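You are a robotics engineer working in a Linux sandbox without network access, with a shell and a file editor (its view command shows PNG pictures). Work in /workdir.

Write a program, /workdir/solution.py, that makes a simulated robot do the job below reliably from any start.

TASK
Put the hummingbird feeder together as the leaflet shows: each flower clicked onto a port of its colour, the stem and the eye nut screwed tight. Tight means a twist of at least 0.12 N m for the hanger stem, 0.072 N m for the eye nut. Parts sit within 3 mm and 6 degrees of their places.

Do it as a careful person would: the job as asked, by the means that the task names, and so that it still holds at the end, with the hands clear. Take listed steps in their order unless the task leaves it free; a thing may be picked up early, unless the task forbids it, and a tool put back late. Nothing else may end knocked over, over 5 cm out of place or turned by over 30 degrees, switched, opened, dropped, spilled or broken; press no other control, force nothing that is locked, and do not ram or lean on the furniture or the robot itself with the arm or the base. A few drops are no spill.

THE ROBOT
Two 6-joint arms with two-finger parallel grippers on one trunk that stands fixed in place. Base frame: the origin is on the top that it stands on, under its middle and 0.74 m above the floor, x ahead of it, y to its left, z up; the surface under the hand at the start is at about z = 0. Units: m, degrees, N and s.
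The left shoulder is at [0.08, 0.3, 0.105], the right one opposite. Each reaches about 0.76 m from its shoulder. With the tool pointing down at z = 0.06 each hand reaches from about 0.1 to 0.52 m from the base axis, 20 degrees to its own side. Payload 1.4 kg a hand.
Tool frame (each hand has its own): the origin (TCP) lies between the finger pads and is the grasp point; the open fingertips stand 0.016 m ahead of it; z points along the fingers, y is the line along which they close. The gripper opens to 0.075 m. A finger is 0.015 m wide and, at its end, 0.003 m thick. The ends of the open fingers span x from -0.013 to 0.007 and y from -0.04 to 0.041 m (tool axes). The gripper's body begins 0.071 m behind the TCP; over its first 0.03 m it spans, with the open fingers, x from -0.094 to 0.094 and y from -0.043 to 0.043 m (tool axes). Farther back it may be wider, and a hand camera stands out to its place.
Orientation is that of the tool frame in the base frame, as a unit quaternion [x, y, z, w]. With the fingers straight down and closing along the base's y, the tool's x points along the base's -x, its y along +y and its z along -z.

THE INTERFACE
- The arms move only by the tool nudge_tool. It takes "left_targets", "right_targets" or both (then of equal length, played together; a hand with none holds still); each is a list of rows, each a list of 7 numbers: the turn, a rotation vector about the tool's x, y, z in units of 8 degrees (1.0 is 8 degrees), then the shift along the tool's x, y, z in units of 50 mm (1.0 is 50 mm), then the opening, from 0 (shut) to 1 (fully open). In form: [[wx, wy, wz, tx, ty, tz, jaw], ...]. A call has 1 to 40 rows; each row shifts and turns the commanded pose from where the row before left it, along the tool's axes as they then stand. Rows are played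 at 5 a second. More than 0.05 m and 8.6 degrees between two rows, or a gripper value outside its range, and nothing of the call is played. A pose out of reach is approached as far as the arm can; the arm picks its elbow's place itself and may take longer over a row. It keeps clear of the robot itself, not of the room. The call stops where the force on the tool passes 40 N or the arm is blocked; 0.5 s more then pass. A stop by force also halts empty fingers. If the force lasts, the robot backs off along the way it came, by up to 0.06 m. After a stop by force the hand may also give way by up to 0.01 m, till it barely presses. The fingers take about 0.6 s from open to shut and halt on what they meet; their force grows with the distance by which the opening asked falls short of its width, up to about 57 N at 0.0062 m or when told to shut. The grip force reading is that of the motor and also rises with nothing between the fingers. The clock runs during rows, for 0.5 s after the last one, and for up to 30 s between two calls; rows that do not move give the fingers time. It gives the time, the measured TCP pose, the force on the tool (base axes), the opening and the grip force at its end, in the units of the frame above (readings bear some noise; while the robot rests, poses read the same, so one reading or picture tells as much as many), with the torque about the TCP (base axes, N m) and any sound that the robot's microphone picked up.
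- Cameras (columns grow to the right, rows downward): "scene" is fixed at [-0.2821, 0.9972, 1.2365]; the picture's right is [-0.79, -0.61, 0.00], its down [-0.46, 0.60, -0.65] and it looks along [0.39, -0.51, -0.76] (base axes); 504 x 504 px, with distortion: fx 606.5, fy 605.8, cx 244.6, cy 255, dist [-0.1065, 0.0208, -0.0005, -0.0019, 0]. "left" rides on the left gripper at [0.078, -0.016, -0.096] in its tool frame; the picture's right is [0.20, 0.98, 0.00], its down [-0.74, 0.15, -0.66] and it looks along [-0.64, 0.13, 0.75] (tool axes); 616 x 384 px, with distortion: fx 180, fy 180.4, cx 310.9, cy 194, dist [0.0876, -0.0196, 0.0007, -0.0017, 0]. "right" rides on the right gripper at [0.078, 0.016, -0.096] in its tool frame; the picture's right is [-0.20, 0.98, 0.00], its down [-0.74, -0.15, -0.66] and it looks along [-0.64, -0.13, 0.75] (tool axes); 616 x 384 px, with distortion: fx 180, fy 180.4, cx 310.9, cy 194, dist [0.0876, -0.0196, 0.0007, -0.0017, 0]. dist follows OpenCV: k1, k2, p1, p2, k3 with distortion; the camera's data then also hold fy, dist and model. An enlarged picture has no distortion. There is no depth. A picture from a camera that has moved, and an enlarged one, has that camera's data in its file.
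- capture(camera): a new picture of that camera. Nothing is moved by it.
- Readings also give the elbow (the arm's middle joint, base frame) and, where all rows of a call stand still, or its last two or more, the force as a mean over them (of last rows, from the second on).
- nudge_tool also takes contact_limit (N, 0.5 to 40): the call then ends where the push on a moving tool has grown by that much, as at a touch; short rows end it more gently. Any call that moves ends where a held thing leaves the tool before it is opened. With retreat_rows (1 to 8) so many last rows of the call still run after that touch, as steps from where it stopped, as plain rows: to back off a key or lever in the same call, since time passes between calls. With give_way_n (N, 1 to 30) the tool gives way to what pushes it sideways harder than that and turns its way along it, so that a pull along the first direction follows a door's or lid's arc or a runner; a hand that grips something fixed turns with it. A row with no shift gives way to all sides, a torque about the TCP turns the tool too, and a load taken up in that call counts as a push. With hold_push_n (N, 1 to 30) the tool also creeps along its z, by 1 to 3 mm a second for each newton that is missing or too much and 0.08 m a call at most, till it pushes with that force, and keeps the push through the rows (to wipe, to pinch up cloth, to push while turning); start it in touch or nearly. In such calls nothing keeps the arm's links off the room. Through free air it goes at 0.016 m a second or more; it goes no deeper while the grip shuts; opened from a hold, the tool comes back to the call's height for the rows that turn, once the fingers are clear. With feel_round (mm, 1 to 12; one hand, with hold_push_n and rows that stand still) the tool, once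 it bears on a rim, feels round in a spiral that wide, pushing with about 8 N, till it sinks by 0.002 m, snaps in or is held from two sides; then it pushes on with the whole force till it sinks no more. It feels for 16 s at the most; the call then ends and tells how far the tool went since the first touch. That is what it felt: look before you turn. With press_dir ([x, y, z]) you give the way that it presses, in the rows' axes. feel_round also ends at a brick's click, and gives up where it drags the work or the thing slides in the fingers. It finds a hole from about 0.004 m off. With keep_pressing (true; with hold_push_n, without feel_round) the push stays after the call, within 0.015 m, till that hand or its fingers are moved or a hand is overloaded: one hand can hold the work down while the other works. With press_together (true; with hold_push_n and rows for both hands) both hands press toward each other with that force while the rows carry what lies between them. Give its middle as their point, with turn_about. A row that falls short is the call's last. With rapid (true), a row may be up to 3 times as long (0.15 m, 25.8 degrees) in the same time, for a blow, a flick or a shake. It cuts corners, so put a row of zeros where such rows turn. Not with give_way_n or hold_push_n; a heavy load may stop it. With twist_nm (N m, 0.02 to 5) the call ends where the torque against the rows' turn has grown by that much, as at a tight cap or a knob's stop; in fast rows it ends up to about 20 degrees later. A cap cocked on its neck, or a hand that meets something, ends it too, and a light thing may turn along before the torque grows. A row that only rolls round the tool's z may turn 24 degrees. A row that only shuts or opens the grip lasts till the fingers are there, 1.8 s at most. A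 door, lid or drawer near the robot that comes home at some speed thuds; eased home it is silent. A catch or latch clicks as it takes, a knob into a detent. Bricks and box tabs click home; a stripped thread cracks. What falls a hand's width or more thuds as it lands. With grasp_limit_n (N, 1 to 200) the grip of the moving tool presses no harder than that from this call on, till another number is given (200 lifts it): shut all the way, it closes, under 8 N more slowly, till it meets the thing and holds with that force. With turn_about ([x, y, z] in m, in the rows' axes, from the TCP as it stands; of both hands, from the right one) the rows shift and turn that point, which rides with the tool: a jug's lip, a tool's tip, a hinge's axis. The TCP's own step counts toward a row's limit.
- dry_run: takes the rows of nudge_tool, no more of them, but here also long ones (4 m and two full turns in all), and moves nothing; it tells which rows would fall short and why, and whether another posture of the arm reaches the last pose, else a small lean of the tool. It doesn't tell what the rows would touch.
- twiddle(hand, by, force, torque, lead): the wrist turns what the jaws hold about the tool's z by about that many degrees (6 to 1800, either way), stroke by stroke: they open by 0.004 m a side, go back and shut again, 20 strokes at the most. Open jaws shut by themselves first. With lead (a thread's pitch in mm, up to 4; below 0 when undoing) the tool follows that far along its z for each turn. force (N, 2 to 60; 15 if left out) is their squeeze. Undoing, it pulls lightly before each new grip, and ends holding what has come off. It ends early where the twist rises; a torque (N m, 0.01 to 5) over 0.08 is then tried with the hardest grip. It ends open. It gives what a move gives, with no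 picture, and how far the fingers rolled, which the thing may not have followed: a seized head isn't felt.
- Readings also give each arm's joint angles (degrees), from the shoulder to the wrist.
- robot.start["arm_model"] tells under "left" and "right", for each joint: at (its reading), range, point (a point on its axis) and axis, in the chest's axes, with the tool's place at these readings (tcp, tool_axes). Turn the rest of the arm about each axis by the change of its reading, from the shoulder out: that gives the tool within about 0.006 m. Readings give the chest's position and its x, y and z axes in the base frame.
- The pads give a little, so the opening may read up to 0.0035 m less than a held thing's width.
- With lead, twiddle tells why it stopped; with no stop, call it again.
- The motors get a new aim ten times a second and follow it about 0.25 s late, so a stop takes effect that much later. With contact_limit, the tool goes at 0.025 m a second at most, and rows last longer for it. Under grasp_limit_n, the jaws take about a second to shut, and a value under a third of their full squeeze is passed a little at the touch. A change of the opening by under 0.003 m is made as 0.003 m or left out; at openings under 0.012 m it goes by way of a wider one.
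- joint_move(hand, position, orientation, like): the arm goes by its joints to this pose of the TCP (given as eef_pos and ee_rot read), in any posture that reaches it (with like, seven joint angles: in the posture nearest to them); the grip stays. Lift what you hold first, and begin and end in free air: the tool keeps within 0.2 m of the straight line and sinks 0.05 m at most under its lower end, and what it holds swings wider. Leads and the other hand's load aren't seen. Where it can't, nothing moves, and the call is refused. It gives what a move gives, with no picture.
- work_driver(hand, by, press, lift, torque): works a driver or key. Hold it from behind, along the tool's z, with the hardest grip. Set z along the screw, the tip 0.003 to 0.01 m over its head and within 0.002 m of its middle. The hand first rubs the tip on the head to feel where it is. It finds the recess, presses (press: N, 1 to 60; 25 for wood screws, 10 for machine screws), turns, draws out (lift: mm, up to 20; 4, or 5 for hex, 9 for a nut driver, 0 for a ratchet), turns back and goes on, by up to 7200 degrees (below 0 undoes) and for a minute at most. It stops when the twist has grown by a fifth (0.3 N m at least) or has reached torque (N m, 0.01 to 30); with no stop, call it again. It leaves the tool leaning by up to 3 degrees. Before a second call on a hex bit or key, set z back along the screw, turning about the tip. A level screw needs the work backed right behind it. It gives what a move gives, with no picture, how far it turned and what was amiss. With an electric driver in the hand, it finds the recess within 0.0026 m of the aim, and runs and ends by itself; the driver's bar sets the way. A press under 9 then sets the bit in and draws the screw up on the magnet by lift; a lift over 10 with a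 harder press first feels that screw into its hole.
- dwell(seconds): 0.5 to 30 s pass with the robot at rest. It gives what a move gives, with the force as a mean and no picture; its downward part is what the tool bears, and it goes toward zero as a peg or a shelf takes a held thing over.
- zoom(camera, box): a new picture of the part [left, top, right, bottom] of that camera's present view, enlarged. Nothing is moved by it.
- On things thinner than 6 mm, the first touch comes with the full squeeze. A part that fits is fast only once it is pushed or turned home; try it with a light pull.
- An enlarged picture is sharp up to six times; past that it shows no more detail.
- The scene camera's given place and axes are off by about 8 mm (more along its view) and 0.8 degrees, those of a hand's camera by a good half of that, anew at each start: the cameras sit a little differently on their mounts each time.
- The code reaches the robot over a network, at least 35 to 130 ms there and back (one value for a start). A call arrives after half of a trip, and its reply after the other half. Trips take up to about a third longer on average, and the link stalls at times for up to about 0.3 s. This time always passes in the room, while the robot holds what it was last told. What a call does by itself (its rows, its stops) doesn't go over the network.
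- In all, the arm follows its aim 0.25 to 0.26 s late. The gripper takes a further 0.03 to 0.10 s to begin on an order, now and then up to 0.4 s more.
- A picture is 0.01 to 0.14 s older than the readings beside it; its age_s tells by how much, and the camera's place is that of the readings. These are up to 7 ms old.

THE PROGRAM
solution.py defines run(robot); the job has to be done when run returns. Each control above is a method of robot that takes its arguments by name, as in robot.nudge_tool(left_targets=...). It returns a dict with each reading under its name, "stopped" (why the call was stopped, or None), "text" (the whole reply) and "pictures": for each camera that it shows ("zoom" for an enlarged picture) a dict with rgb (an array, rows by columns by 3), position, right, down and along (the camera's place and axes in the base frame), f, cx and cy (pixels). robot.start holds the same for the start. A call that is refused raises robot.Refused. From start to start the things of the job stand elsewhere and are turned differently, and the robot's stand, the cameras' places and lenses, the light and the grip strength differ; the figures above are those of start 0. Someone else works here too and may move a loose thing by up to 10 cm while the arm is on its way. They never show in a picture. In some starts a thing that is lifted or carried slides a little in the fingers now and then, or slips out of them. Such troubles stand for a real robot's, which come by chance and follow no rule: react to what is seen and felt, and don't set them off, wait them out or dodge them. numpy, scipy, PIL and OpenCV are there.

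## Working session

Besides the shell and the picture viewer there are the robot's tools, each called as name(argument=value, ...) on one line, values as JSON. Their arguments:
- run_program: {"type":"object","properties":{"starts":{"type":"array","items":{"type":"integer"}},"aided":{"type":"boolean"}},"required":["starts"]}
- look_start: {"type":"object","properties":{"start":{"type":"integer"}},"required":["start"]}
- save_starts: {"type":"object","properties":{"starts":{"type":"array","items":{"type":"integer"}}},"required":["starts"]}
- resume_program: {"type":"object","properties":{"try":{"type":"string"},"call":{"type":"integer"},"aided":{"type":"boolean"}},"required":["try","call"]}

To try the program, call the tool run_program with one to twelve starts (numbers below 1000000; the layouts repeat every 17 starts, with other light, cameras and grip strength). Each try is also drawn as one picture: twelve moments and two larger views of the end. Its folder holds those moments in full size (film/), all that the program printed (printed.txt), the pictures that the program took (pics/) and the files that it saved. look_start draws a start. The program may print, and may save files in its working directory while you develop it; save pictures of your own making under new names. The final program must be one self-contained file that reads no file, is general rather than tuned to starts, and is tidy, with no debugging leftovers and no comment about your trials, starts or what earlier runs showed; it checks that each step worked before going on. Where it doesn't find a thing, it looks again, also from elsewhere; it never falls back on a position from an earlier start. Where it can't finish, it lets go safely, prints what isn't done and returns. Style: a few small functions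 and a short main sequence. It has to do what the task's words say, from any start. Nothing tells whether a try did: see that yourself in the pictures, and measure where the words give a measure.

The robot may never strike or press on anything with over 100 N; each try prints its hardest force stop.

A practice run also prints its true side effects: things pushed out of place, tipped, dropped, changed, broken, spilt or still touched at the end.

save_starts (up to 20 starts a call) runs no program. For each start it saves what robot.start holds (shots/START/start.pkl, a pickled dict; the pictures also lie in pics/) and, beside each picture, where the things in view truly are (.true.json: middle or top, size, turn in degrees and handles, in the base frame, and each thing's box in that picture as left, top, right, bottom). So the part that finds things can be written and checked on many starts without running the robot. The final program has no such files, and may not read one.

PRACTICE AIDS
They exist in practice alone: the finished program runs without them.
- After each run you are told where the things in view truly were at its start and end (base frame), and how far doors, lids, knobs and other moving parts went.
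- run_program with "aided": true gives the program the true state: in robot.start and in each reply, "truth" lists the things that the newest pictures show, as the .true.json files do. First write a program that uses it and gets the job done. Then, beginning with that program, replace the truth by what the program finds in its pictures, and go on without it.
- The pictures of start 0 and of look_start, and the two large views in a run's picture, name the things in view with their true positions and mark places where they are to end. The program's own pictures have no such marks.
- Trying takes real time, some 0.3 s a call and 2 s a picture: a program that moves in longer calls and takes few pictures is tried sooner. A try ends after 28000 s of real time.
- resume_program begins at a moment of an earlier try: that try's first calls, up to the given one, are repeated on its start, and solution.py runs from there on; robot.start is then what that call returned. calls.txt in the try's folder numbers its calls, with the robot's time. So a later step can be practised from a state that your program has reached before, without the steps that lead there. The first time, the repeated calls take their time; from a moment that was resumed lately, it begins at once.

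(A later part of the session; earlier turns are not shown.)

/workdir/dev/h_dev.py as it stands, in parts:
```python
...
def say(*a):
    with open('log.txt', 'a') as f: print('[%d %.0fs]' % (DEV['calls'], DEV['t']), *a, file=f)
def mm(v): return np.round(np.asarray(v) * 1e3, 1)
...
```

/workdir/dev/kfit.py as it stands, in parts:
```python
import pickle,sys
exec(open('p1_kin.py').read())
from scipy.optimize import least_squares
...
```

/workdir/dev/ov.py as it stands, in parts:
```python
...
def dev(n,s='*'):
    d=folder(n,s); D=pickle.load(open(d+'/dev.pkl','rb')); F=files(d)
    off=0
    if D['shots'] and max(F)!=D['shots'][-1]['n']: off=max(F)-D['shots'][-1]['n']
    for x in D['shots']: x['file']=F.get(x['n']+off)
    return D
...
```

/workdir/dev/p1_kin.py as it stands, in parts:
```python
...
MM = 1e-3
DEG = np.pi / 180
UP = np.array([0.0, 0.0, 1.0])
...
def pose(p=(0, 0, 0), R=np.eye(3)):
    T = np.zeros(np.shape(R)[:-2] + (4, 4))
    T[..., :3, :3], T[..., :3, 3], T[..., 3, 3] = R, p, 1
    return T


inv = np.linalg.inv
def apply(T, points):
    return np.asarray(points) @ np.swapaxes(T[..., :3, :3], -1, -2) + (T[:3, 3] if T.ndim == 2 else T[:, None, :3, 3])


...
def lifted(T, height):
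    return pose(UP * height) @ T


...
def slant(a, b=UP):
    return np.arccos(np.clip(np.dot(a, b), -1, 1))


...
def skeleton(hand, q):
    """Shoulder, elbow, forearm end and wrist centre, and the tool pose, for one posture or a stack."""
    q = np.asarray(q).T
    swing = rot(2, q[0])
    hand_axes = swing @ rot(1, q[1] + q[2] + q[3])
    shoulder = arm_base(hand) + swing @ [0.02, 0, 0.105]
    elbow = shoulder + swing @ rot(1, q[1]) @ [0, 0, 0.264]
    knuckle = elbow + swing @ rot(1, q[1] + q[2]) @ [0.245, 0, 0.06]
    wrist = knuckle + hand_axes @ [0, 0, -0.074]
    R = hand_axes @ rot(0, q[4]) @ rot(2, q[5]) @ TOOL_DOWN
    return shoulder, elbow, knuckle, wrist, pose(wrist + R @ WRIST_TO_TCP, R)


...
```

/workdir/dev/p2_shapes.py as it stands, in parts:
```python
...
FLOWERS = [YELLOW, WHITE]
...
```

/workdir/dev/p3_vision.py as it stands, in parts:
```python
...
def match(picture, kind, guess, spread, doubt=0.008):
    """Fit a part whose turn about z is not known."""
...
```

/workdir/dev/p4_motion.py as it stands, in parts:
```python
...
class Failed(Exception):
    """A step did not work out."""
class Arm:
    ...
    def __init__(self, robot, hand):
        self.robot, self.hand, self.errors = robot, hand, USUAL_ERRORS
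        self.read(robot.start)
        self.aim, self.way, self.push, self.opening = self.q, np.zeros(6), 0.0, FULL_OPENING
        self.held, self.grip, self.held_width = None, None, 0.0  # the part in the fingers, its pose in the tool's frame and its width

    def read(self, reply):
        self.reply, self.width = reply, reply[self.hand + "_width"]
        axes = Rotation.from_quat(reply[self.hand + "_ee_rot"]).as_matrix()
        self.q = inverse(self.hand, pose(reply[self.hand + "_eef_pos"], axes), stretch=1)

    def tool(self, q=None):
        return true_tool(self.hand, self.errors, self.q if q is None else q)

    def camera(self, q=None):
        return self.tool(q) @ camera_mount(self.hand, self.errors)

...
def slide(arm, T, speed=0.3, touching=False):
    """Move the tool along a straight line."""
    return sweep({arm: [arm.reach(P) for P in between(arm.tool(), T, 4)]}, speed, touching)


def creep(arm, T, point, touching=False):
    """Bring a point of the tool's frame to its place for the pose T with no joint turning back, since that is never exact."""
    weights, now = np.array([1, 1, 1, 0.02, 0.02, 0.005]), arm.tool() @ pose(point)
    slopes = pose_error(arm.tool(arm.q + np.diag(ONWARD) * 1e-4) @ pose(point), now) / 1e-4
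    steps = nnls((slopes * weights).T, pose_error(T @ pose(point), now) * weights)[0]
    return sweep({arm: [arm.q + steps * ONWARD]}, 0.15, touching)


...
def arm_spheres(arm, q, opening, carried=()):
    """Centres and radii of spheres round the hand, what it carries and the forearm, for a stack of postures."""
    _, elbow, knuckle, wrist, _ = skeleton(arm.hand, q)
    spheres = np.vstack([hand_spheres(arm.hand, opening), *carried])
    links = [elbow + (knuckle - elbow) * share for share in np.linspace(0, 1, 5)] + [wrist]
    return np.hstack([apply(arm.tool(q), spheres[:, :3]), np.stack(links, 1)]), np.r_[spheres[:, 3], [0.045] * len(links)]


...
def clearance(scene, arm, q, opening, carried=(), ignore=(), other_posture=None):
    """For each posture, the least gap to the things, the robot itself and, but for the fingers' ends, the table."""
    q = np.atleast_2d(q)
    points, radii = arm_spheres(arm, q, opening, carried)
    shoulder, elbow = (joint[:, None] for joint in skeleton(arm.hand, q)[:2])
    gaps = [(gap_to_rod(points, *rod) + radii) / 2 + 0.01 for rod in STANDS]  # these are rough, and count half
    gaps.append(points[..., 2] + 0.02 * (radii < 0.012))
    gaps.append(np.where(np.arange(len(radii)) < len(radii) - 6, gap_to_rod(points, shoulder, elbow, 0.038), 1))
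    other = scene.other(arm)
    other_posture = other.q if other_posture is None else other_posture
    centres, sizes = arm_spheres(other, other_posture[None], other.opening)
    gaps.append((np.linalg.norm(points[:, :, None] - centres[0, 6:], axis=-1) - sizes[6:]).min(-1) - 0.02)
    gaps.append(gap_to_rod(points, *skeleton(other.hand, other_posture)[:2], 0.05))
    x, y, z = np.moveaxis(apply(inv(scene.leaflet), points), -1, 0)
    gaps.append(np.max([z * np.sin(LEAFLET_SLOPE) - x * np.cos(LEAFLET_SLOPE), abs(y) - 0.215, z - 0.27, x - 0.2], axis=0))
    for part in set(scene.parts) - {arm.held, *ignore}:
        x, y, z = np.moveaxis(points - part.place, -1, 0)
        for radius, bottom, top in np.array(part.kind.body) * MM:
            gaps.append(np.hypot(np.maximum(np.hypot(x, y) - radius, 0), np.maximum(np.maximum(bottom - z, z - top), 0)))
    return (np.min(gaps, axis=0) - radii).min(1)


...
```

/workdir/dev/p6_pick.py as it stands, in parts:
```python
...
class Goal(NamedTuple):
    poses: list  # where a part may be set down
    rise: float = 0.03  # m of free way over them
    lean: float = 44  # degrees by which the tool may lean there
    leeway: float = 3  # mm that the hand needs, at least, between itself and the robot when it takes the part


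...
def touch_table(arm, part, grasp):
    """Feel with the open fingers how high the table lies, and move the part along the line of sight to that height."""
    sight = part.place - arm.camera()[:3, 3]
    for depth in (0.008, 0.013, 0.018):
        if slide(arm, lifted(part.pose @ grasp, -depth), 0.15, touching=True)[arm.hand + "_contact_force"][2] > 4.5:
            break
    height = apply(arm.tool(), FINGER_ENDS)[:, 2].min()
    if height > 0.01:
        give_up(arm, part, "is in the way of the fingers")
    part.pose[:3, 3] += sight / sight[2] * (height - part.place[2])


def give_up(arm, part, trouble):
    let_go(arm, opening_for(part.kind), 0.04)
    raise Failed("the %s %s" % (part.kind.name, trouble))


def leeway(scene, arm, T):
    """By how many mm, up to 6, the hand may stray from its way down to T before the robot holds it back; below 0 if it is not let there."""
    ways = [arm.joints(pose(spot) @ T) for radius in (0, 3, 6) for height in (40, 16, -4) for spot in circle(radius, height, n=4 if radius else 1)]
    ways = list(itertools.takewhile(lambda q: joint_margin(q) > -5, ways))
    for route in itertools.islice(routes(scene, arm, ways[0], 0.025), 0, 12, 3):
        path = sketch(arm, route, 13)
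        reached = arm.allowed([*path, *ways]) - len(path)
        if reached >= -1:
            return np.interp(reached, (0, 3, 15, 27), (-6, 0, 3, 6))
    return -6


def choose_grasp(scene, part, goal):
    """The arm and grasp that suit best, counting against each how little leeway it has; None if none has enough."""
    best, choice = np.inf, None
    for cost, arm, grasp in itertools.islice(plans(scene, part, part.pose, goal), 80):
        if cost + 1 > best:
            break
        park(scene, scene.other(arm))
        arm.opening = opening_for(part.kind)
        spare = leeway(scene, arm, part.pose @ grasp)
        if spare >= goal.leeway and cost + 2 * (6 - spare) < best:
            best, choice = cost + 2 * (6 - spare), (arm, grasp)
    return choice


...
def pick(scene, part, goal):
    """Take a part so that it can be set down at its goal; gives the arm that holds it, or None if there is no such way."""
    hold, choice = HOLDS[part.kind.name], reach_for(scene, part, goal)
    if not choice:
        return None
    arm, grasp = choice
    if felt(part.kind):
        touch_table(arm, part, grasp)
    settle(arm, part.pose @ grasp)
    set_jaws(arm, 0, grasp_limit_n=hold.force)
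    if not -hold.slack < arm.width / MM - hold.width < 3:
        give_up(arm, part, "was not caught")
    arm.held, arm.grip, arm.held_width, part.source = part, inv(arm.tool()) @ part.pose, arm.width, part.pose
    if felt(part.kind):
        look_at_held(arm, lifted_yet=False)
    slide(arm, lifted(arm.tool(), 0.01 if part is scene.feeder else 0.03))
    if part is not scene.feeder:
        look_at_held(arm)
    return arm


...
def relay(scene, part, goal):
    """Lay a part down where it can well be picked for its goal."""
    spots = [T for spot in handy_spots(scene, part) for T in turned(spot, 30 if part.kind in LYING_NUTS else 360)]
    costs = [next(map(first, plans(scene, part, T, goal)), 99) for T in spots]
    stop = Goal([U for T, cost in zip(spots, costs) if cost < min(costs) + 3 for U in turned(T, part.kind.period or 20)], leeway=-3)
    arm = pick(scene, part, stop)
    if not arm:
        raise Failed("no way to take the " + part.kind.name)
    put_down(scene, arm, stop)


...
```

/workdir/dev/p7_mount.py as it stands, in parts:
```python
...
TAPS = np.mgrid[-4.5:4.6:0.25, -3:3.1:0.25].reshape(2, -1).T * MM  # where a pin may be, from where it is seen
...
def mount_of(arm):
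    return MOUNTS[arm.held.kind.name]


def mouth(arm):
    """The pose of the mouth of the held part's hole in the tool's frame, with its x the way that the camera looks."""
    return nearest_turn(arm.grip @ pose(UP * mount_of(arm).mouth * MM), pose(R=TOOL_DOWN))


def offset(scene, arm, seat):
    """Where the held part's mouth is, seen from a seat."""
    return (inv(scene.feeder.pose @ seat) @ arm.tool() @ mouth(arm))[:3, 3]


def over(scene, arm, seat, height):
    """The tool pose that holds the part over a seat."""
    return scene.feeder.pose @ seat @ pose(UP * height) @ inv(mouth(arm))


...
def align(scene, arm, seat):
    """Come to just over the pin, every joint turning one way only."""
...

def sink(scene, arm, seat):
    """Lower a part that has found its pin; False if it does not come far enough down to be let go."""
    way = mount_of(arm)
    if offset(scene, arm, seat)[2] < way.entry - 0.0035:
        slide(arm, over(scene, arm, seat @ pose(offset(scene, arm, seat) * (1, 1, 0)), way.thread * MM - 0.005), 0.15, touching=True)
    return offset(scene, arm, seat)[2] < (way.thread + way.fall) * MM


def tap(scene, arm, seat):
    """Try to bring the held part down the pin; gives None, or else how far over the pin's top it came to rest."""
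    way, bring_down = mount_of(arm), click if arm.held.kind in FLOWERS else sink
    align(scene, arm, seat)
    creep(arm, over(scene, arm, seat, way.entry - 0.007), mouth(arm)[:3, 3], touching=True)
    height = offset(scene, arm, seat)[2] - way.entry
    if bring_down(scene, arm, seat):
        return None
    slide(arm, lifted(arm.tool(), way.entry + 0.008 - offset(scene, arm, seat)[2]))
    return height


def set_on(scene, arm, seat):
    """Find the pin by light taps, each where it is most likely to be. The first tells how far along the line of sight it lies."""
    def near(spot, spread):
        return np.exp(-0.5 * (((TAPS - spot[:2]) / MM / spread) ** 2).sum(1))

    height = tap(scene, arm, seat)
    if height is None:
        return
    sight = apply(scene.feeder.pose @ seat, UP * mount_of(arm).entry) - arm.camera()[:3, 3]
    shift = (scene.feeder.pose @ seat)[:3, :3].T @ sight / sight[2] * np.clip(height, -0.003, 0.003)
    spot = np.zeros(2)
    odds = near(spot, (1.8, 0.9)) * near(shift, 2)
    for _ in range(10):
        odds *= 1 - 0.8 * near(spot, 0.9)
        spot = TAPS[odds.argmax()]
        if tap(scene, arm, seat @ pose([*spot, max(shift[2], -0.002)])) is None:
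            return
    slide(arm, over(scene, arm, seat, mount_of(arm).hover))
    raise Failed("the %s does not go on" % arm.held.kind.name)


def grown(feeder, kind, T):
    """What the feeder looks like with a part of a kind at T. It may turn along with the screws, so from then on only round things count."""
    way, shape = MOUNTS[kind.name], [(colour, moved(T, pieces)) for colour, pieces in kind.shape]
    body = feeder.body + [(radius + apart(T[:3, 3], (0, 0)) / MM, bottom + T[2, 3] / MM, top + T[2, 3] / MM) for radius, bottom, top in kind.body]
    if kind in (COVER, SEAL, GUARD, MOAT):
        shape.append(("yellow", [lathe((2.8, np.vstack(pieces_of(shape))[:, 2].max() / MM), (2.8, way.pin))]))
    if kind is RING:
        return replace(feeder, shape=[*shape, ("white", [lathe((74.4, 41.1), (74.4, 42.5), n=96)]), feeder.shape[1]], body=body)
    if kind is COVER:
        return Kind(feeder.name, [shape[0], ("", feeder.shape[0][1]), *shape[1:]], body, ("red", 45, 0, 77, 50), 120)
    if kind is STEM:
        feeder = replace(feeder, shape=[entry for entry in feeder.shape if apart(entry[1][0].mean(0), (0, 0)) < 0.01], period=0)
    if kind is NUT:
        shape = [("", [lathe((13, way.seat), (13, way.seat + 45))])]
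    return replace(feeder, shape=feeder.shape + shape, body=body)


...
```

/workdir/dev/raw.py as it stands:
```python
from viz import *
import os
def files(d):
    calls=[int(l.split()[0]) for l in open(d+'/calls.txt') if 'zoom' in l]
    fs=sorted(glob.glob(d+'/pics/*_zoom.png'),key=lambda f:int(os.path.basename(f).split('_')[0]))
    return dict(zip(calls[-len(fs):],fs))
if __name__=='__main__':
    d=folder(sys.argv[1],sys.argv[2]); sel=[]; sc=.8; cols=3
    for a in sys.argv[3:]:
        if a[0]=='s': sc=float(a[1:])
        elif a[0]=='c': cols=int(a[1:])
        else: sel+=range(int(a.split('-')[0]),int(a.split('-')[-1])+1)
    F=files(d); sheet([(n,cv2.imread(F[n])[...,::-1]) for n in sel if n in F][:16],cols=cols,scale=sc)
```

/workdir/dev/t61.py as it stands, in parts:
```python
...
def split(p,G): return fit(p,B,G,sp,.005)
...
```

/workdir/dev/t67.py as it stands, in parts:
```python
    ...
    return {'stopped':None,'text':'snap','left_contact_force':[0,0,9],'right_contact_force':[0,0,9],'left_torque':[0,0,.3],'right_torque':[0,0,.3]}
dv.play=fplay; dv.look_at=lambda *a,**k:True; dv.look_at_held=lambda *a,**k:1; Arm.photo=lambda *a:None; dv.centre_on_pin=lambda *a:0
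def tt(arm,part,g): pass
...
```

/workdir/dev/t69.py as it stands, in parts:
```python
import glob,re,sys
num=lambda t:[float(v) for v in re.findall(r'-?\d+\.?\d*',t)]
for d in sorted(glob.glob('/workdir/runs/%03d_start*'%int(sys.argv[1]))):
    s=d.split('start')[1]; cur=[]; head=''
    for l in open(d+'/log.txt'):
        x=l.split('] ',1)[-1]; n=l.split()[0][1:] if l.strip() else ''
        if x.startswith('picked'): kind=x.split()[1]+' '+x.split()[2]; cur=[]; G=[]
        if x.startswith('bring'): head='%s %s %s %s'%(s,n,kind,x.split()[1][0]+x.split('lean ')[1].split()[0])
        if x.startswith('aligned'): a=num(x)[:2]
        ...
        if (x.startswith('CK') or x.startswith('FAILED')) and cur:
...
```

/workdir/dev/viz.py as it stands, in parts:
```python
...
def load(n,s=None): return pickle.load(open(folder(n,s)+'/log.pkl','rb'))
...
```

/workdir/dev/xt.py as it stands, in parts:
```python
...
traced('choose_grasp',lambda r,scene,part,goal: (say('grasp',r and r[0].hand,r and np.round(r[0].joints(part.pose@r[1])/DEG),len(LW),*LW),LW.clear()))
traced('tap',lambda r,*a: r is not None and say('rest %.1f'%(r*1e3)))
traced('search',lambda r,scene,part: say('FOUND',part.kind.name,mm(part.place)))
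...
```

```bash
cd /workdir/runs; grep -H "felt" 02[679]*/log.txt | awk '$NF<5' | cut -c1-100; grep -H "felt" 02[679]*/log.txt | wc -l; grep -h "felt" 02[679]*/log.txt | sed 's/.*felt *\[//; s/\]//' | awk '{print $3}' | sort -n | awk '{a[NR]=$1} END {print a[1],a[int(NR*.02)],a[int(NR/2)],a[int(NR*.98)],a[NR]}'; cd ../dev; cat > t73.py <<'E'
# tilt of the held part in the hand, against that at the pick
from ov import *
import os,collections
S=collections.defaultdict(list)
for d in sorted(glob.glob('/workdir/runs/02[79]_start*')):
    r,s=d.split('/')[-1].split('_start'); D=pickle.load(open(d+'/dev.pkl','rb')); picks=[]
    for l in open(d+'/log.txt'):
        m=re.match(r'\[(\d+) \d+s\] picked (.*) (left|right)',l)
        if m: picks.append([int(m[1]),m[2],None])
        m=re.match(r'\[(\d+) \d+s\] (slid |CK|FAILED|put down|click True)',l)
        if m and picks and picks[-1][2] is None: picks[-1][2]=int(m[1])
    for a,k,b in picks:
        Z=[(inv(x['camera'])@f[2])[:3,2] for x in D['shots'] if a<=x['n']<(b or 0)-1 for f in x['fits'] if f[0]==k and k!='basin']
        if len(Z)>2: S[k].append((round(max(slant(z,Z[0]) for z in Z)/DEG,1),s))
for k,v in S.items(): print(k,len(v),'median',sorted(v)[len(v)//2][0],[(float(a),b) for a,b in sorted(v)[-5:]])
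E
python3 t73.py
```

```text
026_start36/log.txt:[115 160s] felt [ 217.8 -309.     0.9]
026_start36/log.txt:[144 196s] felt [ 226.2 -373.4    0.7]
026_start36/log.txt:[186 248s] felt [ 439.7 -423.7    1.4]
026_start36/log.txt:[230 304s] felt [108.8 -60.2   1.4]
026_start36/log.txt:[260 340s] felt [ 145.5 -258.    22.9]
026_start36/log.txt:[276 354s] felt [ 155.  -264.8    2.9]
026_start36/log.txt:[305 389s] felt [ 544.8 -293.4    1.7]
026_start36/log.txt:[333 424s] felt [150.4 433.    1.2]
026_start36/log.txt:[572 768s] felt [321.  297.8   1.1]
026_start51/log.txt:[138 190s] felt [ 324.5 -230.4    0.8]
026_start51/log.txt:[167 222s] felt [ 456.8 -188.4    1.8]
026_start51/log.txt:[196 255s] felt [571.1 -72.4   4.6]
026_start51/log.txt:[213 275s] felt [ 342.5 -300.4    1.2]
026_start51/log.txt:[255 326s] felt [154.7 148.   -0.4]
026_start51/log.txt:[309 385s] felt [ 68.7 102.9  -0.1]
026_start51/log.txt:[338 416s] felt [  43.2 -116.7    2.4]
026_start51/log.txt:[365 448s] felt [ 11.7 468.9  -0.4]
026_start51/log.txt:[663 844s] felt [318.2 295.1  -0.1]
026_start52/log.txt:[103 132s] felt [ 292.5 -476.8    0.3]
026_start52/log.txt:[180 225s] felt [ 319.3 -562.4    0.6]
026_start52/log.txt:[211 264s] felt [ 496.5 -610.1    2.9]
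026_start52/log.txt:[227 282s] felt [ 341.6 -300.9    0.3]
026_start52/log.txt:[287 351s] felt [ 337.2 -301.5    0.3]
026_start52/log.txt:[323 393s] felt [ 338.4 -653.8    1.6]
026_start52/log.txt:[352 432s] felt [ 406.  -651.     3.5]
026_start52/log.txt:[388 476s] felt [310.2 342.3  -0.1]
026_start52/log.txt:[628 807s] felt [ 365.7 -283.     0.8]
026_start54/log.txt:[141 193s] felt [ 409.9 -505.5    1.5]
026_start54/log.txt:[170 227s] felt [ 183.9 -583.8    0.5]
026_start54/log.txt:[206 271s] felt [ 605.9 -494.5    4.5]
026_start54/log.txt:[222 289s] felt [ 348.5 -298.2    0.1]
026_start54/log.txt:[251 326s] felt [ 203.8 -645.1    0.7]
026_start54/log.txt:[432 535s] felt [ 341.  -297.6    0.2]
026_start54/log.txt:[461 571s] felt [ 248.9 -702.7    1.7]
026_start54/log.txt:[508 629s] felt [ 335.5 -297.1    0.2]
026_start54/log.txt:[554 687s] felt [ 333.  -294.4    0.1]
026_start54/log.txt:[584 724s] felt [463.6 131.7  -0.1]
026_start54/log.txt:[880 1106s] felt [315.6 297.4   1.2]
026_start55/log.txt:[108 142s] felt [ 391.8 -590.4    3.5]
026_start55/log.txt:[136 178s] felt [ 267.9 -613.     2.5]
026_start55/log.txt:[165 214s] felt [ 282.6 -689.6    3.6]
026_start55/log.txt:[194 254s] felt [  37.9 -442.3    1.6]
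026_start55/log.txt:[222 290s] felt [ 103.8 -587.7    1.8]
026_start55/log.txt:[281 364s] felt [ 342.9 -302.9    0.5]
026_start55/log.txt:[318 410s] felt [116.7 -53.6   0.8]
026_start56/log.txt:[103 134s] felt [326.9 -61.3   0.4]
026_start56/log.txt:[139 173s] felt [ 135.9 -115.6    0.2]
026_start56/log.txt:[168 205s] felt [ 298.4 -273.     0.7]
026_start56/log.txt:[198 244s] felt [258.4 -75.5   2.5]
026_start56/log.txt:[228 278s] felt [ 246.3 -167.4    0.4]
026_start56/log.txt:[308 367s] felt [ 23.1 752.7   1.1]
026_start57/log.txt:[113 149s] felt [ 597.8 -220.7    2.4]
026_start59/log.txt:[142 186s] felt [546.1 -43.5   3.5]
026_start59/log.txt:[160 208s] felt [ 371.1 -227.8    0.9]
026_start59/log.txt:[189 242s] felt [ 546.4 -190.2    4.3]
026_start59/log.txt:[219 282s] felt [399.6  37.    1.7]
026_start59/log.txt:[292 370s] felt [471.9 -59.1   1.7]
026_start59/log.txt:[623 829s] felt [311.3 295.8  -0.2]
026_start64/log.txt:[105 138s] felt [  13.6 -429.5    1.1]
026_start64/log.txt:[133 175s] felt [ 160.5 -620.3    1.8]
026_start64/log.txt:[162 215s] felt [ 235.8 -641.3    1.8]
026_start64/log.txt:[205 268s] felt [ 528.5 -257.2    3.2]
026_start64/log.txt:[241 313s] felt [ 170.1 -435.3    0.6]
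026_start64/log.txt:[270 349s] felt [ 406.1 -584.8    2.1]
026_start64/log.txt:[298 384s] felt [65.  52.3  1.3]
026_start64/log.txt:[527 703s] felt [366.4 305.3   1.6]
026_start65/log.txt:[377 468s] felt [ 283.  -122.5    1.7]
026_start65/log.txt:[406 502s] felt [ 165.4 -235.5    1.9]
026_start65/log.txt:[440 544s] felt [  35.3 -134.5   32.8]
026_start65/log.txt:[464 596s] felt [  31.3 -158.5    3.1]
026_start65/log.txt:[494 632s] felt [390.4  57.9   1.7]
026_start65/log.txt:[524 670s] felt [ 140.6 -120.5    1.2]
026_start65/log.txt:[557 710s] felt [20.  76.1 34.1]
026_start66/log.txt:[107 155s] felt [ 398.3 -296.9    1.2]
026_start66/log.txt:[135 188s] felt [ 265.8 -398.4    0.2]
026_start66/log.txt:[171 234s] felt [ 381.8 -475.5    0.9]
026_start66/log.txt:[219 295s] felt [  90.2 -152.8    0.4]
026_start66/log.txt:[248 331s] felt [ 368.2 -420.1    1.1]
026_start66/log.txt:[277 368s] felt [  34.8 -422.1    0.4]
026_start66/log.txt:[569 781s] felt [315.9 298.1   0.8]
027_start72/log.txt:[382 445s] felt [  37.5 -444.     2.3] 2.1
027_start82/log.txt:[207 229s] felt [  34.3 -155.7    7.5] 1.0
286
-0.4 -0.1 1.5 4.7 34.1
perch ring 23 median 0.2 [(0.3, '99'), (0.4, '92'), (0.4, '98'), (1.5, '74'), (2.0, '93')]
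cover 23 median 0.1 [(0.1, '97'), (0.1, '98'), (0.1, '99'), (0.2, '83'), (0.9, '94')]
sealing ring 24 median 0.3 [(0.4, '72'), (0.4, '84'), (0.5, '76'), (0.7, '76'), (3.0, '93')]
hanger stem 22 median 0.5 [(0.6, '74'), (0.6, '75'), (0.6, '83'), (0.6, '91'), (12.8, '97')]
rain guard 21 median 0.1 [(0.3, '74'), (0.3, '78'), (0.4, '93'), (0.5, '86'), (0.7, '71')]
ant moat 21 median 0.6 [(0.7, '98'), (0.8, '94'), (0.9, '86'), (1.1, '84'), (1.2, '74')]
eye nut 21 median 0.5 [(0.7, '98'), (0.8, '78'), (0.9, '93'), (1.0, '75'), (1.5, '72')]
```

```bash
cd /workdir/dev; python3 t69.py 29 . 3 | cut -c1-420; python3 t69.py 29 rain 1 | cut -c1-60
```

```text
100 509 rain guard r24 0.0,-0.0>-0.0,0.3 z51.0 | 1.5,0.5>3.4,0.6 z51.5 | -1.0,-0.1>-1.0,0.1 z51.3 | 0.2,-0.8>0.5,-0.6 z43.0 S0.5,0.4,0.9 CK
116 497 hanger stem l14 -0.1,-0.2>-0.5,0.3 z12.9 | -2.2,-0.3>-1.6,-0.4 z12.9 | 1.2,0.2>-0.2,0.1 z5.9 S1.2,-1.0,5.8 CK
116 632 rain guard l24 0.5,-0.4>1.4,-0.5 z50.6 | 1.3,-0.1>1.5,-0.1 z50.7 | -1.9,0.5>-0.6,-0.2 z44.0 S-0.3,-1.7,0.7 CK
86 570 rain guard r30 -0.6,-0.1>-0.4,-0.1 z49.2 | 1.7,0.1>3.9,0.1 z50.2 | 1.6,-0.6>2.0,-0.8 z49.9 | 2.7,0.8>5.3,0.5 z49.5 | 0.3,1.0>2.9,0.9 z49.7 | 3.3,-1.3>4.0,-1.8 z49.7 | 0.2,-1.2>1.9,-1.0 z49.8 | 2.8,0.7>3.6,1.3 z49.6 | -1.4,0.3>-0.4,1.0 z43.0 S-0.1,0.8,-0.3 CK
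91 423 hanger stem l7 -0.1,-1.2>-0.7,-0.7 z11.6 | 1.3,-0.4>1.0,-0.7 z11.0 | -1.5,0.3>-2.2,-0.2 z11.2 | 0.4,1.7>0.4,1.7 z11.3 | 0.7,-0.7>1.3,-0.9 z11.1 | 2.8,0.2>2.7,0.8 z7.7 S1.8,0.0,4.1 CK
92 569 hanger stem l14 0.1,-0.6>0.4,-0.6 z13.6 | -0.5,0.1>-1.0,0.1 z13.9 | 1.0,0.5>0.0,0.9 z6.5 S-0.4,0.7,6.4 CK
93 421 sealing ring l15 -0.4,0.4>0.6,0.7 z19.3 | 1.0,-0.3>1.2,-0.4 z19.3 | -1.3,0.3>-1.3,1.1 z18.9 | 1.1,1.3>0.4,1.3 z18.5 | 2.7,0.1>1.6,0.4 z11.6 S1.5,-0.1,-0.1 CK
93 627 rain guard l40 0.2,0.0>4.7,0.2 z50.3 | 1.8,0.0>5.8,0.8 z50.0 | -0.7,-0.3>-0.9,-0.5 z48.5 | 1.0,0.7>5.5,1.6 z50.0 | 3.1,0.2>6.8,-0.1 z49.9 | 0.8,-1.2>5.6,-0.7 z50.2 | -1.2,1.1>3.8,1.7 z50.3 | 1.9,0.8>8.3,1.1 z50.1 | -0.4,-0.8>0.2,-0.9 z49.3 | 1.8,-0.6>6.4,-0.9 z49.9 | -2.1,0.8>-2.0,-0.4 z43.5 S-1.2,-0.8,-0.6 CK
93 809 eye nut l24 0.3,0.2>0.5,-0.1 z12.8 | -1.9,0.3>-1.6,0.0 z13.0 | -1.7,-0.4>-1.0,-0.5 z7.0 S-1.7,-0.7,7.1 CK
97 326 hanger stem l14 -0.4,0.0>0.6,-0.0 z13.0 | -0.9,0.3>-1.0,0.0 z13.3 | 1.6,-0.2>1.8,0.3 z9.7 | -0.5,-0.9>1.9,-1.3 z13.1 | -0.7,0.7>7.2,1.1 z13.3 | -2.5,0.0>8.4,-0.4 z13.5 | 1.5,-0.2>2.4,-0.5 z6.7 S1.5,-0.2,-0.8 FA
98 195 yellow flower r8 -0.6,-0.5>2.2,-0.7 z6.4 | 1.3,-0.1>1.2,0.6 z6.4 | -1.0,0.2>-0.7,0.1 z5.0 CK
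100 509 rain guard r24 0.0,-0.0>-0.0,0.3 z51.0 | 1.5,0.5>3.4
116 632 rain guard l24 0.5,-0.4>1.4,-0.5 z50.6 | 1.3,-0.1>1.
85 542 rain guard l25 -0.4,0.0>0.2,-0.3 z50.0 | 1.9,-0.6>2.0
86 570 rain guard r30 -0.6,-0.1>-0.4,-0.1 z49.2 | 1.7,0.1>3.
91 612 rain guard r32 -0.3,-0.0>2.5,-0.8 z50.2 | 1.8,-0.4>1.
92 705 rain guard r24 0.1,-0.5>1.1,-0.2 z46.0 S0.3,0.8,1.5 C
93 627 rain guard l40 0.2,0.0>4.7,0.2 z50.3 | 1.8,0.0>5.8,0.
94 487 rain guard r24 -0.1,0.3>1.8,-0.2 z46.2 S2.9,0.5,0.5 C
98 491 rain guard r33 -0.2,-0.2>0.5,-0.1 z45.6 S0.9,0.2,-0.2
99 631 rain guard l25 0.4,-0.4>1.1,0.0 z51.3 | -0.6,0.1>-1.1
```

```bash
cd /workdir/dev; mkdir -p bak10; cp p*.py bak10/; cat > ed.py <<'E'
def sub(f,a,b):
    s=open(f).read(); assert s.count(a)==1,(f,a,s.count(a)); open(f,'w').write(s.replace(a,b))
E
python3 - <<'E'
from ed import sub
sub('p1_kin.py','"""Shoulder, elbow, forearm end and wrist centre, and the tool pose, for one posture or a stack."""','"""Shoulder, elbow, forearm end, the wrist\'s motor and the tool pose, for one posture or a stack."""')
sub('p1_kin.py','return shoulder, elbow, knuckle, wrist, pose(','return shoulder, elbow, knuckle, wrist + hand_axes @ [0.065, 0, 0], pose(')
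sub('p4_motion.py','_, elbow, knuckle, wrist, _ = skeleton','_, elbow, knuckle, motor, _ = skeleton')
sub('p4_motion.py','np.linspace(0, 1, 5)] + [wrist]','np.linspace(0, 1, 5)] + [motor]')
sub('p4_motion.py','x, y, z = np.moveaxis(points - part.place, -1, 0)','x, y, z = np.moveaxis(apply(inv(part.pose), points), -1, 0)')
sub('p4_motion.py','''        self.held, self.grip, self.held_width = None, None, 0.0  # the part in the fingers, its pose in the tool's frame and its width
''','''        self.held, self.held_width = None, 0.0  # the part in the fingers
        self.grip = self.first_grip = None  # its pose in the tool's frame, now and when it was taken
''')
sub('p4_motion.py','''    def tool(self, q=None):''','''    def borne(self):
        """Whether something bears the tool from below."""
        return self.reply[self.hand + "_contact_force"][2] > 4.5

    def tool(self, q=None):''')
sub('p6_pick.py','leeway: float = 3 ','leeway: float = 5 ')
sub('p6_pick.py','up to 6,','up to 10,'); sub('p6_pick.py','for radius in (0, 3, 6)','for radius in (0, 5, 10)')
sub('p6_pick.py','(-6, 0, 3, 6))\n    return -6','(-10, 0, 5, 10))\n    return -10')
sub('p6_pick.py','''        if spare >= goal.leeway and cost + 2 * (6 - spare) < best:
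            best, choice = cost + 2 * (6 - spare), (arm, grasp)''','''        cost += 1.2 * (10 - spare)
        if spare >= goal.leeway and cost < best:
            best, choice = cost, (arm, grasp)''')
sub('p6_pick.py','leeway=-3','leeway=-5')
sub('p6_pick.py','''        if slide(arm, lifted(part.pose @ grasp, -depth), 0.15, touching=True)[arm.hand + "_contact_force"][2] > 4.5:
''','''        slide(arm, lifted(part.pose @ grasp, -depth), 0.15, touching=True)
        if arm.borne():
''')
sub('p6_pick.py','''    if height > 0.01:
        give_up(arm, part, "is in the way of the fingers")''','''    if height > (0.01 if arm.borne() else 0.006):
        give_up(arm, part, "is not reached by the fingers")''')
sub('p6_pick.py','''    arm.held, arm.grip, arm.held_width, part.source = part, inv(arm.tool()) @ part.pose, arm.width, part.pose
''','''    arm.held, arm.held_width, part.source = part, arm.width, part.pose
    arm.grip = arm.first_grip = inv(arm.tool()) @ part.pose
''')
s=open('p7_mount.py').read()
a=s.index('def sink'); b=s.index('def grown')
s=s[:a]+'''def sink(scene, arm, seat):
    """Lower a part that has found its pin; False unless it then stands where it may be let go."""
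    way = mount_of(arm)
    if offset(scene, arm, seat)[2] < way.entry - 0.0035:
        slide(arm, over(scene, arm, seat @ pose(offset(scene, arm, seat) * (1, 1, 0)), way.thread * MM - 0.005), 0.15, touching=True)
    height = offset(scene, arm, seat)[2] / MM - way.thread
    return height < way.fall and (height > -3 or arm.borne())


def tap(scene, arm, seat):
    """Try to bring the held part down the pin; gives None, or else where it came to rest, seen from the pin's top."""
    way, bring_down = mount_of(arm), click if arm.held.kind in FLOWERS else sink
    align(scene, arm, seat)
    if slant(arm.grip[:3, 2], arm.first_grip[:3, 2]) > 4 * DEG:
        slide(arm, lifted(arm.tool(), 0.015))
        raise Failed("the %s has turned in the fingers" % arm.held.kind.name)
    for depth in (0.007, 0.01):
        creep(arm, over(scene, arm, seat, way.entry - depth), mouth(arm)[:3, 3], touching=True)
        rest = offset(scene, arm, seat) - UP * way.entry
        if arm.borne() or rest[2] < -0.0035:
            break
    if bring_down(scene, arm, seat):
        return None
    slide(arm, lifted(arm.tool(), way.entry + 0.008 - offset(scene, arm, seat)[2]))
    return rest


def set_on(scene, arm, seat):
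    """Find the pin by light taps, each where it is most likely to be. The first tells how far along the line of sight it lies."""
    def near(spot, spread):
        return np.exp(-0.5 * (((TAPS - spot[:2]) / MM / spread) ** 2).sum(1))

    spot, rest = np.zeros(3), tap(scene, arm, seat)
    if rest is None:
        return
    sight = apply(scene.feeder.pose @ seat, UP * mount_of(arm).entry) - arm.camera()[:3, 3]
    shift = (scene.feeder.pose @ seat)[:3, :3].T @ sight / sight[2] * np.clip(rest[2], -0.002, 0.003)
    odds = near(spot, (1.8, 0.9)) * near(shift, 2)
    for _ in range(10):
        odds *= 1 - 0.8 * np.max([near(passed, 0.9) for passed in np.linspace(spot, spot + rest, 5)], axis=0)
        spot = np.r_[TAPS[odds.argmax()], shift[2]]
        rest = tap(scene, arm, seat @ pose(spot))
        if rest is None:
            return
    slide(arm, over(scene, arm, seat, mount_of(arm).hover))
    raise Failed("the %s does not go on" % arm.held.kind.name)


'''+s[b:]
open('p7_mount.py','w').write(s)
sub('xt.py',"r is not None and say('rest %.1f'%(r*1e3))","r is not None and say('rest',mm(r))")
E
grep -n "skeleton" p*.py | cut -c1-150; grep -h -E "\] tap " ../runs/029*/log.txt | sed -E 's/.*tap \[[ ]*([-0-9.]+) +([-0-9.]+) +([-0-9.]+).*F \[.*, ([-0-9.]+)\]/\3 \4/' | awk '$1>4 && $1<9 {print int($2)}' | sort -n | uniq -c | tr '\n' ' '; echo;  grep -h -E "\] slid " ../runs/029*/log.txt | sed -E 's/.*F \[.*, ([-0-9.]+)\]/\1/' | awk '{print int($1)}' | sort -n | uniq -c | tr '\n' ' '; timeout 500 python3 t67.py 14 2 7 15 0 1 3 4 5 6 8 9 10 11 12 13 16 | sed 's/np.float64([0-9.]*),//g'
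```

```text
p1_kin.py:108:def skeleton(hand, q):
p1_kin.py:122:    return skeleton(hand, q)[-1]
p4_motion.py:188:    _, elbow, knuckle, motor, _ = skeleton(arm.hand, q)
p4_motion.py:209:    shoulder, elbow = (joint[:, None] for joint in skeleton(arm.hand, q)[:2])
p4_motion.py:217:    gaps.append(gap_to_rod(points, *skeleton(other.hand, other_posture)[:2], 0.05))
      5 0      12 1       4 2       8 3      14 4      17 5      19 6      11 7       6 8       4 9       1 10 
      1 0       3 2      10 3      19 4      13 5      14 6       9 7       3 8       2 9 14 20s [  49] FAILED[the perch ring does not go on] FAILED[the cover does not reach the feeder] FAILED[no way to take the sealing ring] FAILED[the hanger stem does not go on] FAILED[the rain guard does not go on] FAILED[the ant moat does not reach the feeder] FAILED[no way to bring the eye nut] FAILED[the eye nut is out of reach]
2 20s [  84] FAILED[the perch ring does not go on] FAILED[the cover does not reach the feeder] FAILED[no way to take the yellow flower] FAILED[no way to take the yellow flower] FAILED[no way to take the yellow flower] FAILED[no way to take the white flower] FAILED[the sealing ring does not go on] FAILED[the hanger stem does not go on] FAILED[no way to take the rain guard] FAILED[no way to take the ant moat] FAILED[the eye nut does not go on]
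7 24s [  137] FAILED[the perch ring does not go on] FAILED[no way to take the cover] FAILED[the sealing ring does not go on] FAILED[the hanger stem does not go on] FAILED[the rain guard does not go on] FAILED[the ant moat does not reach the feeder] FAILED[no way to bring the eye nut] FAILED[the eye nut is out of reach]
15 21s [  174] FAILED[the perch ring does not go on] FAILED[the cover does not reach the feeder] FAILED[no way to take the yellow flower] FAILED[no way to take the white flower] FAILED[the sealing ring does not go on] FAILED[the hanger stem does not go on] FAILED[the rain guard does not go on] FAILED[no way to take the ant moat] FAILED[no free way for the left arm] FAILED[the eye nut is out of reach]
0 14s [  220] FAILED[the perch ring does not go on] FAILED[the cover does not reach the feeder] FAILED[the sealing ring does not go on] FAILED[the hanger stem does not go on] FAILED[the rain guard does not go on] FAILED[the ant moat does not reach the feeder] FAILED[no way to take the tipped nut] FAILED[the eye nut is out of reach]
1 20s [  276] FAILED[the perch ring does not go on] FAILED[the cover does not reach the feeder] FAILED[the sealing ring does not go on] FAILED[the hanger stem does not go on] FAILED[the rain guard does not go on] FAILED[the ant moat does not reach the feeder] FAILED[no way to bring the eye nut] FAILED[the eye nut is out of reach]
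3 20s [  336] FAILED[the perch ring does not go on] FAILED[the cover does not reach the feeder] FAILED[the sealing ring does not go on] FAILED[the hanger stem does not go on] FAILED[the rain guard does not go on] FAILED[the ant moat does not reach the feeder] FAILED[no way to bring the eye nut] FAILED[the eye nut is out of reach]
4 20s [  393] FAILED[the perch ring does not go on] FAILED[the cover does not reach the feeder] FAILED[the sealing ring does not go on] FAILED[the hanger stem does not go on] FAILED[the rain guard does not go on] FAILED[the ant moat does not reach the feeder] FAILED[no way to bring the eye nut] FAILED[the eye nut is out of reach]
5 17s [  436] FAILED[the perch ring does not go on] FAILED[the cover does not reach the feeder] FAILED[the sealing ring does not go on] FAILED[the hanger stem does not go on] FAILED[the rain guard does not go on] FAILED[the ant moat does not reach the feeder] FAILED[no way to take the tipped nut] FAILED[the eye nut is out of reach]
6 27s [  499] FAILED[the perch ring does not go on] FAILED[the cover does not reach the feeder] FAILED[the hanger stem does not go on] FAILED[the rain guard does not go on] FAILED[the ant moat does not reach the feeder] FAILED[no way to bring the eye nut] FAILED[the eye nut is out of reach]
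8 15s [  545] FAILED[the perch ring does not go on] FAILED[the cover does not reach the feeder] FAILED[the hanger stem does not go on] FAILED[no way to take the rain guard] FAILED[the ant moat does not go on] FAILED[no way to take the eye nut]
9 16s [  599] FAILED[the perch ring does not go on] FAILED[the cover does not reach the feeder] FAILED[the sealing ring does not go on] FAILED[the hanger stem does not go on] FAILED[the rain guard does not go on] FAILED[the ant moat does not reach the feeder] FAILED[no way to bring the eye nut] FAILED[the eye nut is out of reach]
10 18s [  654] FAILED[the perch ring does not go on] FAILED[the cover does not reach the feeder] FAILED[the sealing ring does not go on] FAILED[the hanger stem does not go on] FAILED[the rain guard does not go on] FAILED[the ant moat does not reach the feeder] FAILED[no way to bring the eye nut] FAILED[the eye nut is out of reach]
11 26s [  707] FAILED[the perch ring does not go on] FAILED[no way to take the cover] FAILED[the sealing ring does not go on] FAILED[the hanger stem does not go on] FAILED[the rain guard does not go on] FAILED[the ant moat does not reach the feeder] FAILED[no way to bring the eye nut] FAILED[the eye nut is out of reach]
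12 27s [  746] FAILED[the perch ring does not go on] FAILED[the cover does not reach the feeder] FAILED[no way to take the yellow flower] FAILED[no way to take the yellow flower] FAILED[no way to take the white flower] FAILED[no way to take the white flower] FAILED[the sealing ring does not go on] FAILED[the hanger stem does not go on] FAILED[the rain guard does not go on] FAILED[no way to take the ant moat] FAILED[no way to bring the eye nut] FAILED[the eye nut is out of reach]
13 20s [  800] FAILED[the perch ring does not go on] FAILED[the cover does not reach the feeder] FAILED[the sealing ring does not go on] FAILED[the hanger stem does not go on] FAILED[the rain guard does not go on] FAILED[the ant moat does not reach the feeder] FAILED[no way to bring the eye nut] FAILED[the eye nut is out of reach]
16 19s [  851] FAILED[the perch ring does not go on] FAILED[the cover does not reach the feeder] FAILED[the sealing ring does not go on] FAILED[the hanger stem does not go on] FAILED[the rain guard does not go on] FAILED[the ant moat does not reach the feeder] FAILED[no way to bring the eye nut] FAILED[the eye nut is out of reach]
```

```bash
cd /workdir/dev; python3 - <<'E'
from ed import sub
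sub('p7_mount.py','''    for depth in (0.007, 0.01):
        creep(arm, over(scene, arm, seat, way.entry - depth), mouth(arm)[:3, 3], touching=True)
        rest = offset(scene, arm, seat) - UP * way.entry
        if arm.borne() or rest[2] < -0.0035:
            break
''','''    creep(arm, over(scene, arm, seat, way.entry - 0.007), mouth(arm)[:3, 3], touching=True)
    rest = offset(scene, arm, seat) - UP * way.entry
''')
sub('p7_mount.py','''    way = mount_of(arm)
    if offset(scene, arm, seat)[2] < way.entry - 0.0035:
''','''    way = mount_of(arm)
    if offset(scene, arm, seat)[2] > way.entry - 0.0035 and not arm.borne():
        creep(arm, over(scene, arm, seat, way.entry - 0.01), mouth(arm)[:3, 3], touching=True)
    if offset(scene, arm, seat)[2] < way.entry - 0.0035:
''')
sub('t67.py','dv.play=fplay;','Arm.borne=lambda s:True; dv.play=fplay;')
E
nproc; (for g in "14 2 7 15" "0 1 3 4 16" "5 6 8 9" "10 11 12 13"; do timeout 500 python3 t67.py $g & done; wait) | sed 's/np.float64([0-9.]*),//g' | cut -c1-200
```

```text
2
10 19s [  52]
5 24s [  50]
0 24s [  60]
14 25s [  51]
11 22s [  104]
2 21s [  105]
6 25s [  105]
1 26s [  114]
12 19s [  155]
8 20s [  159]
7 23s [  157]
3 25s [  171]
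13 23s [  206]
9 18s [  210]
15 20s [  212]
4 18s [  225]
16 11s [  273]
```

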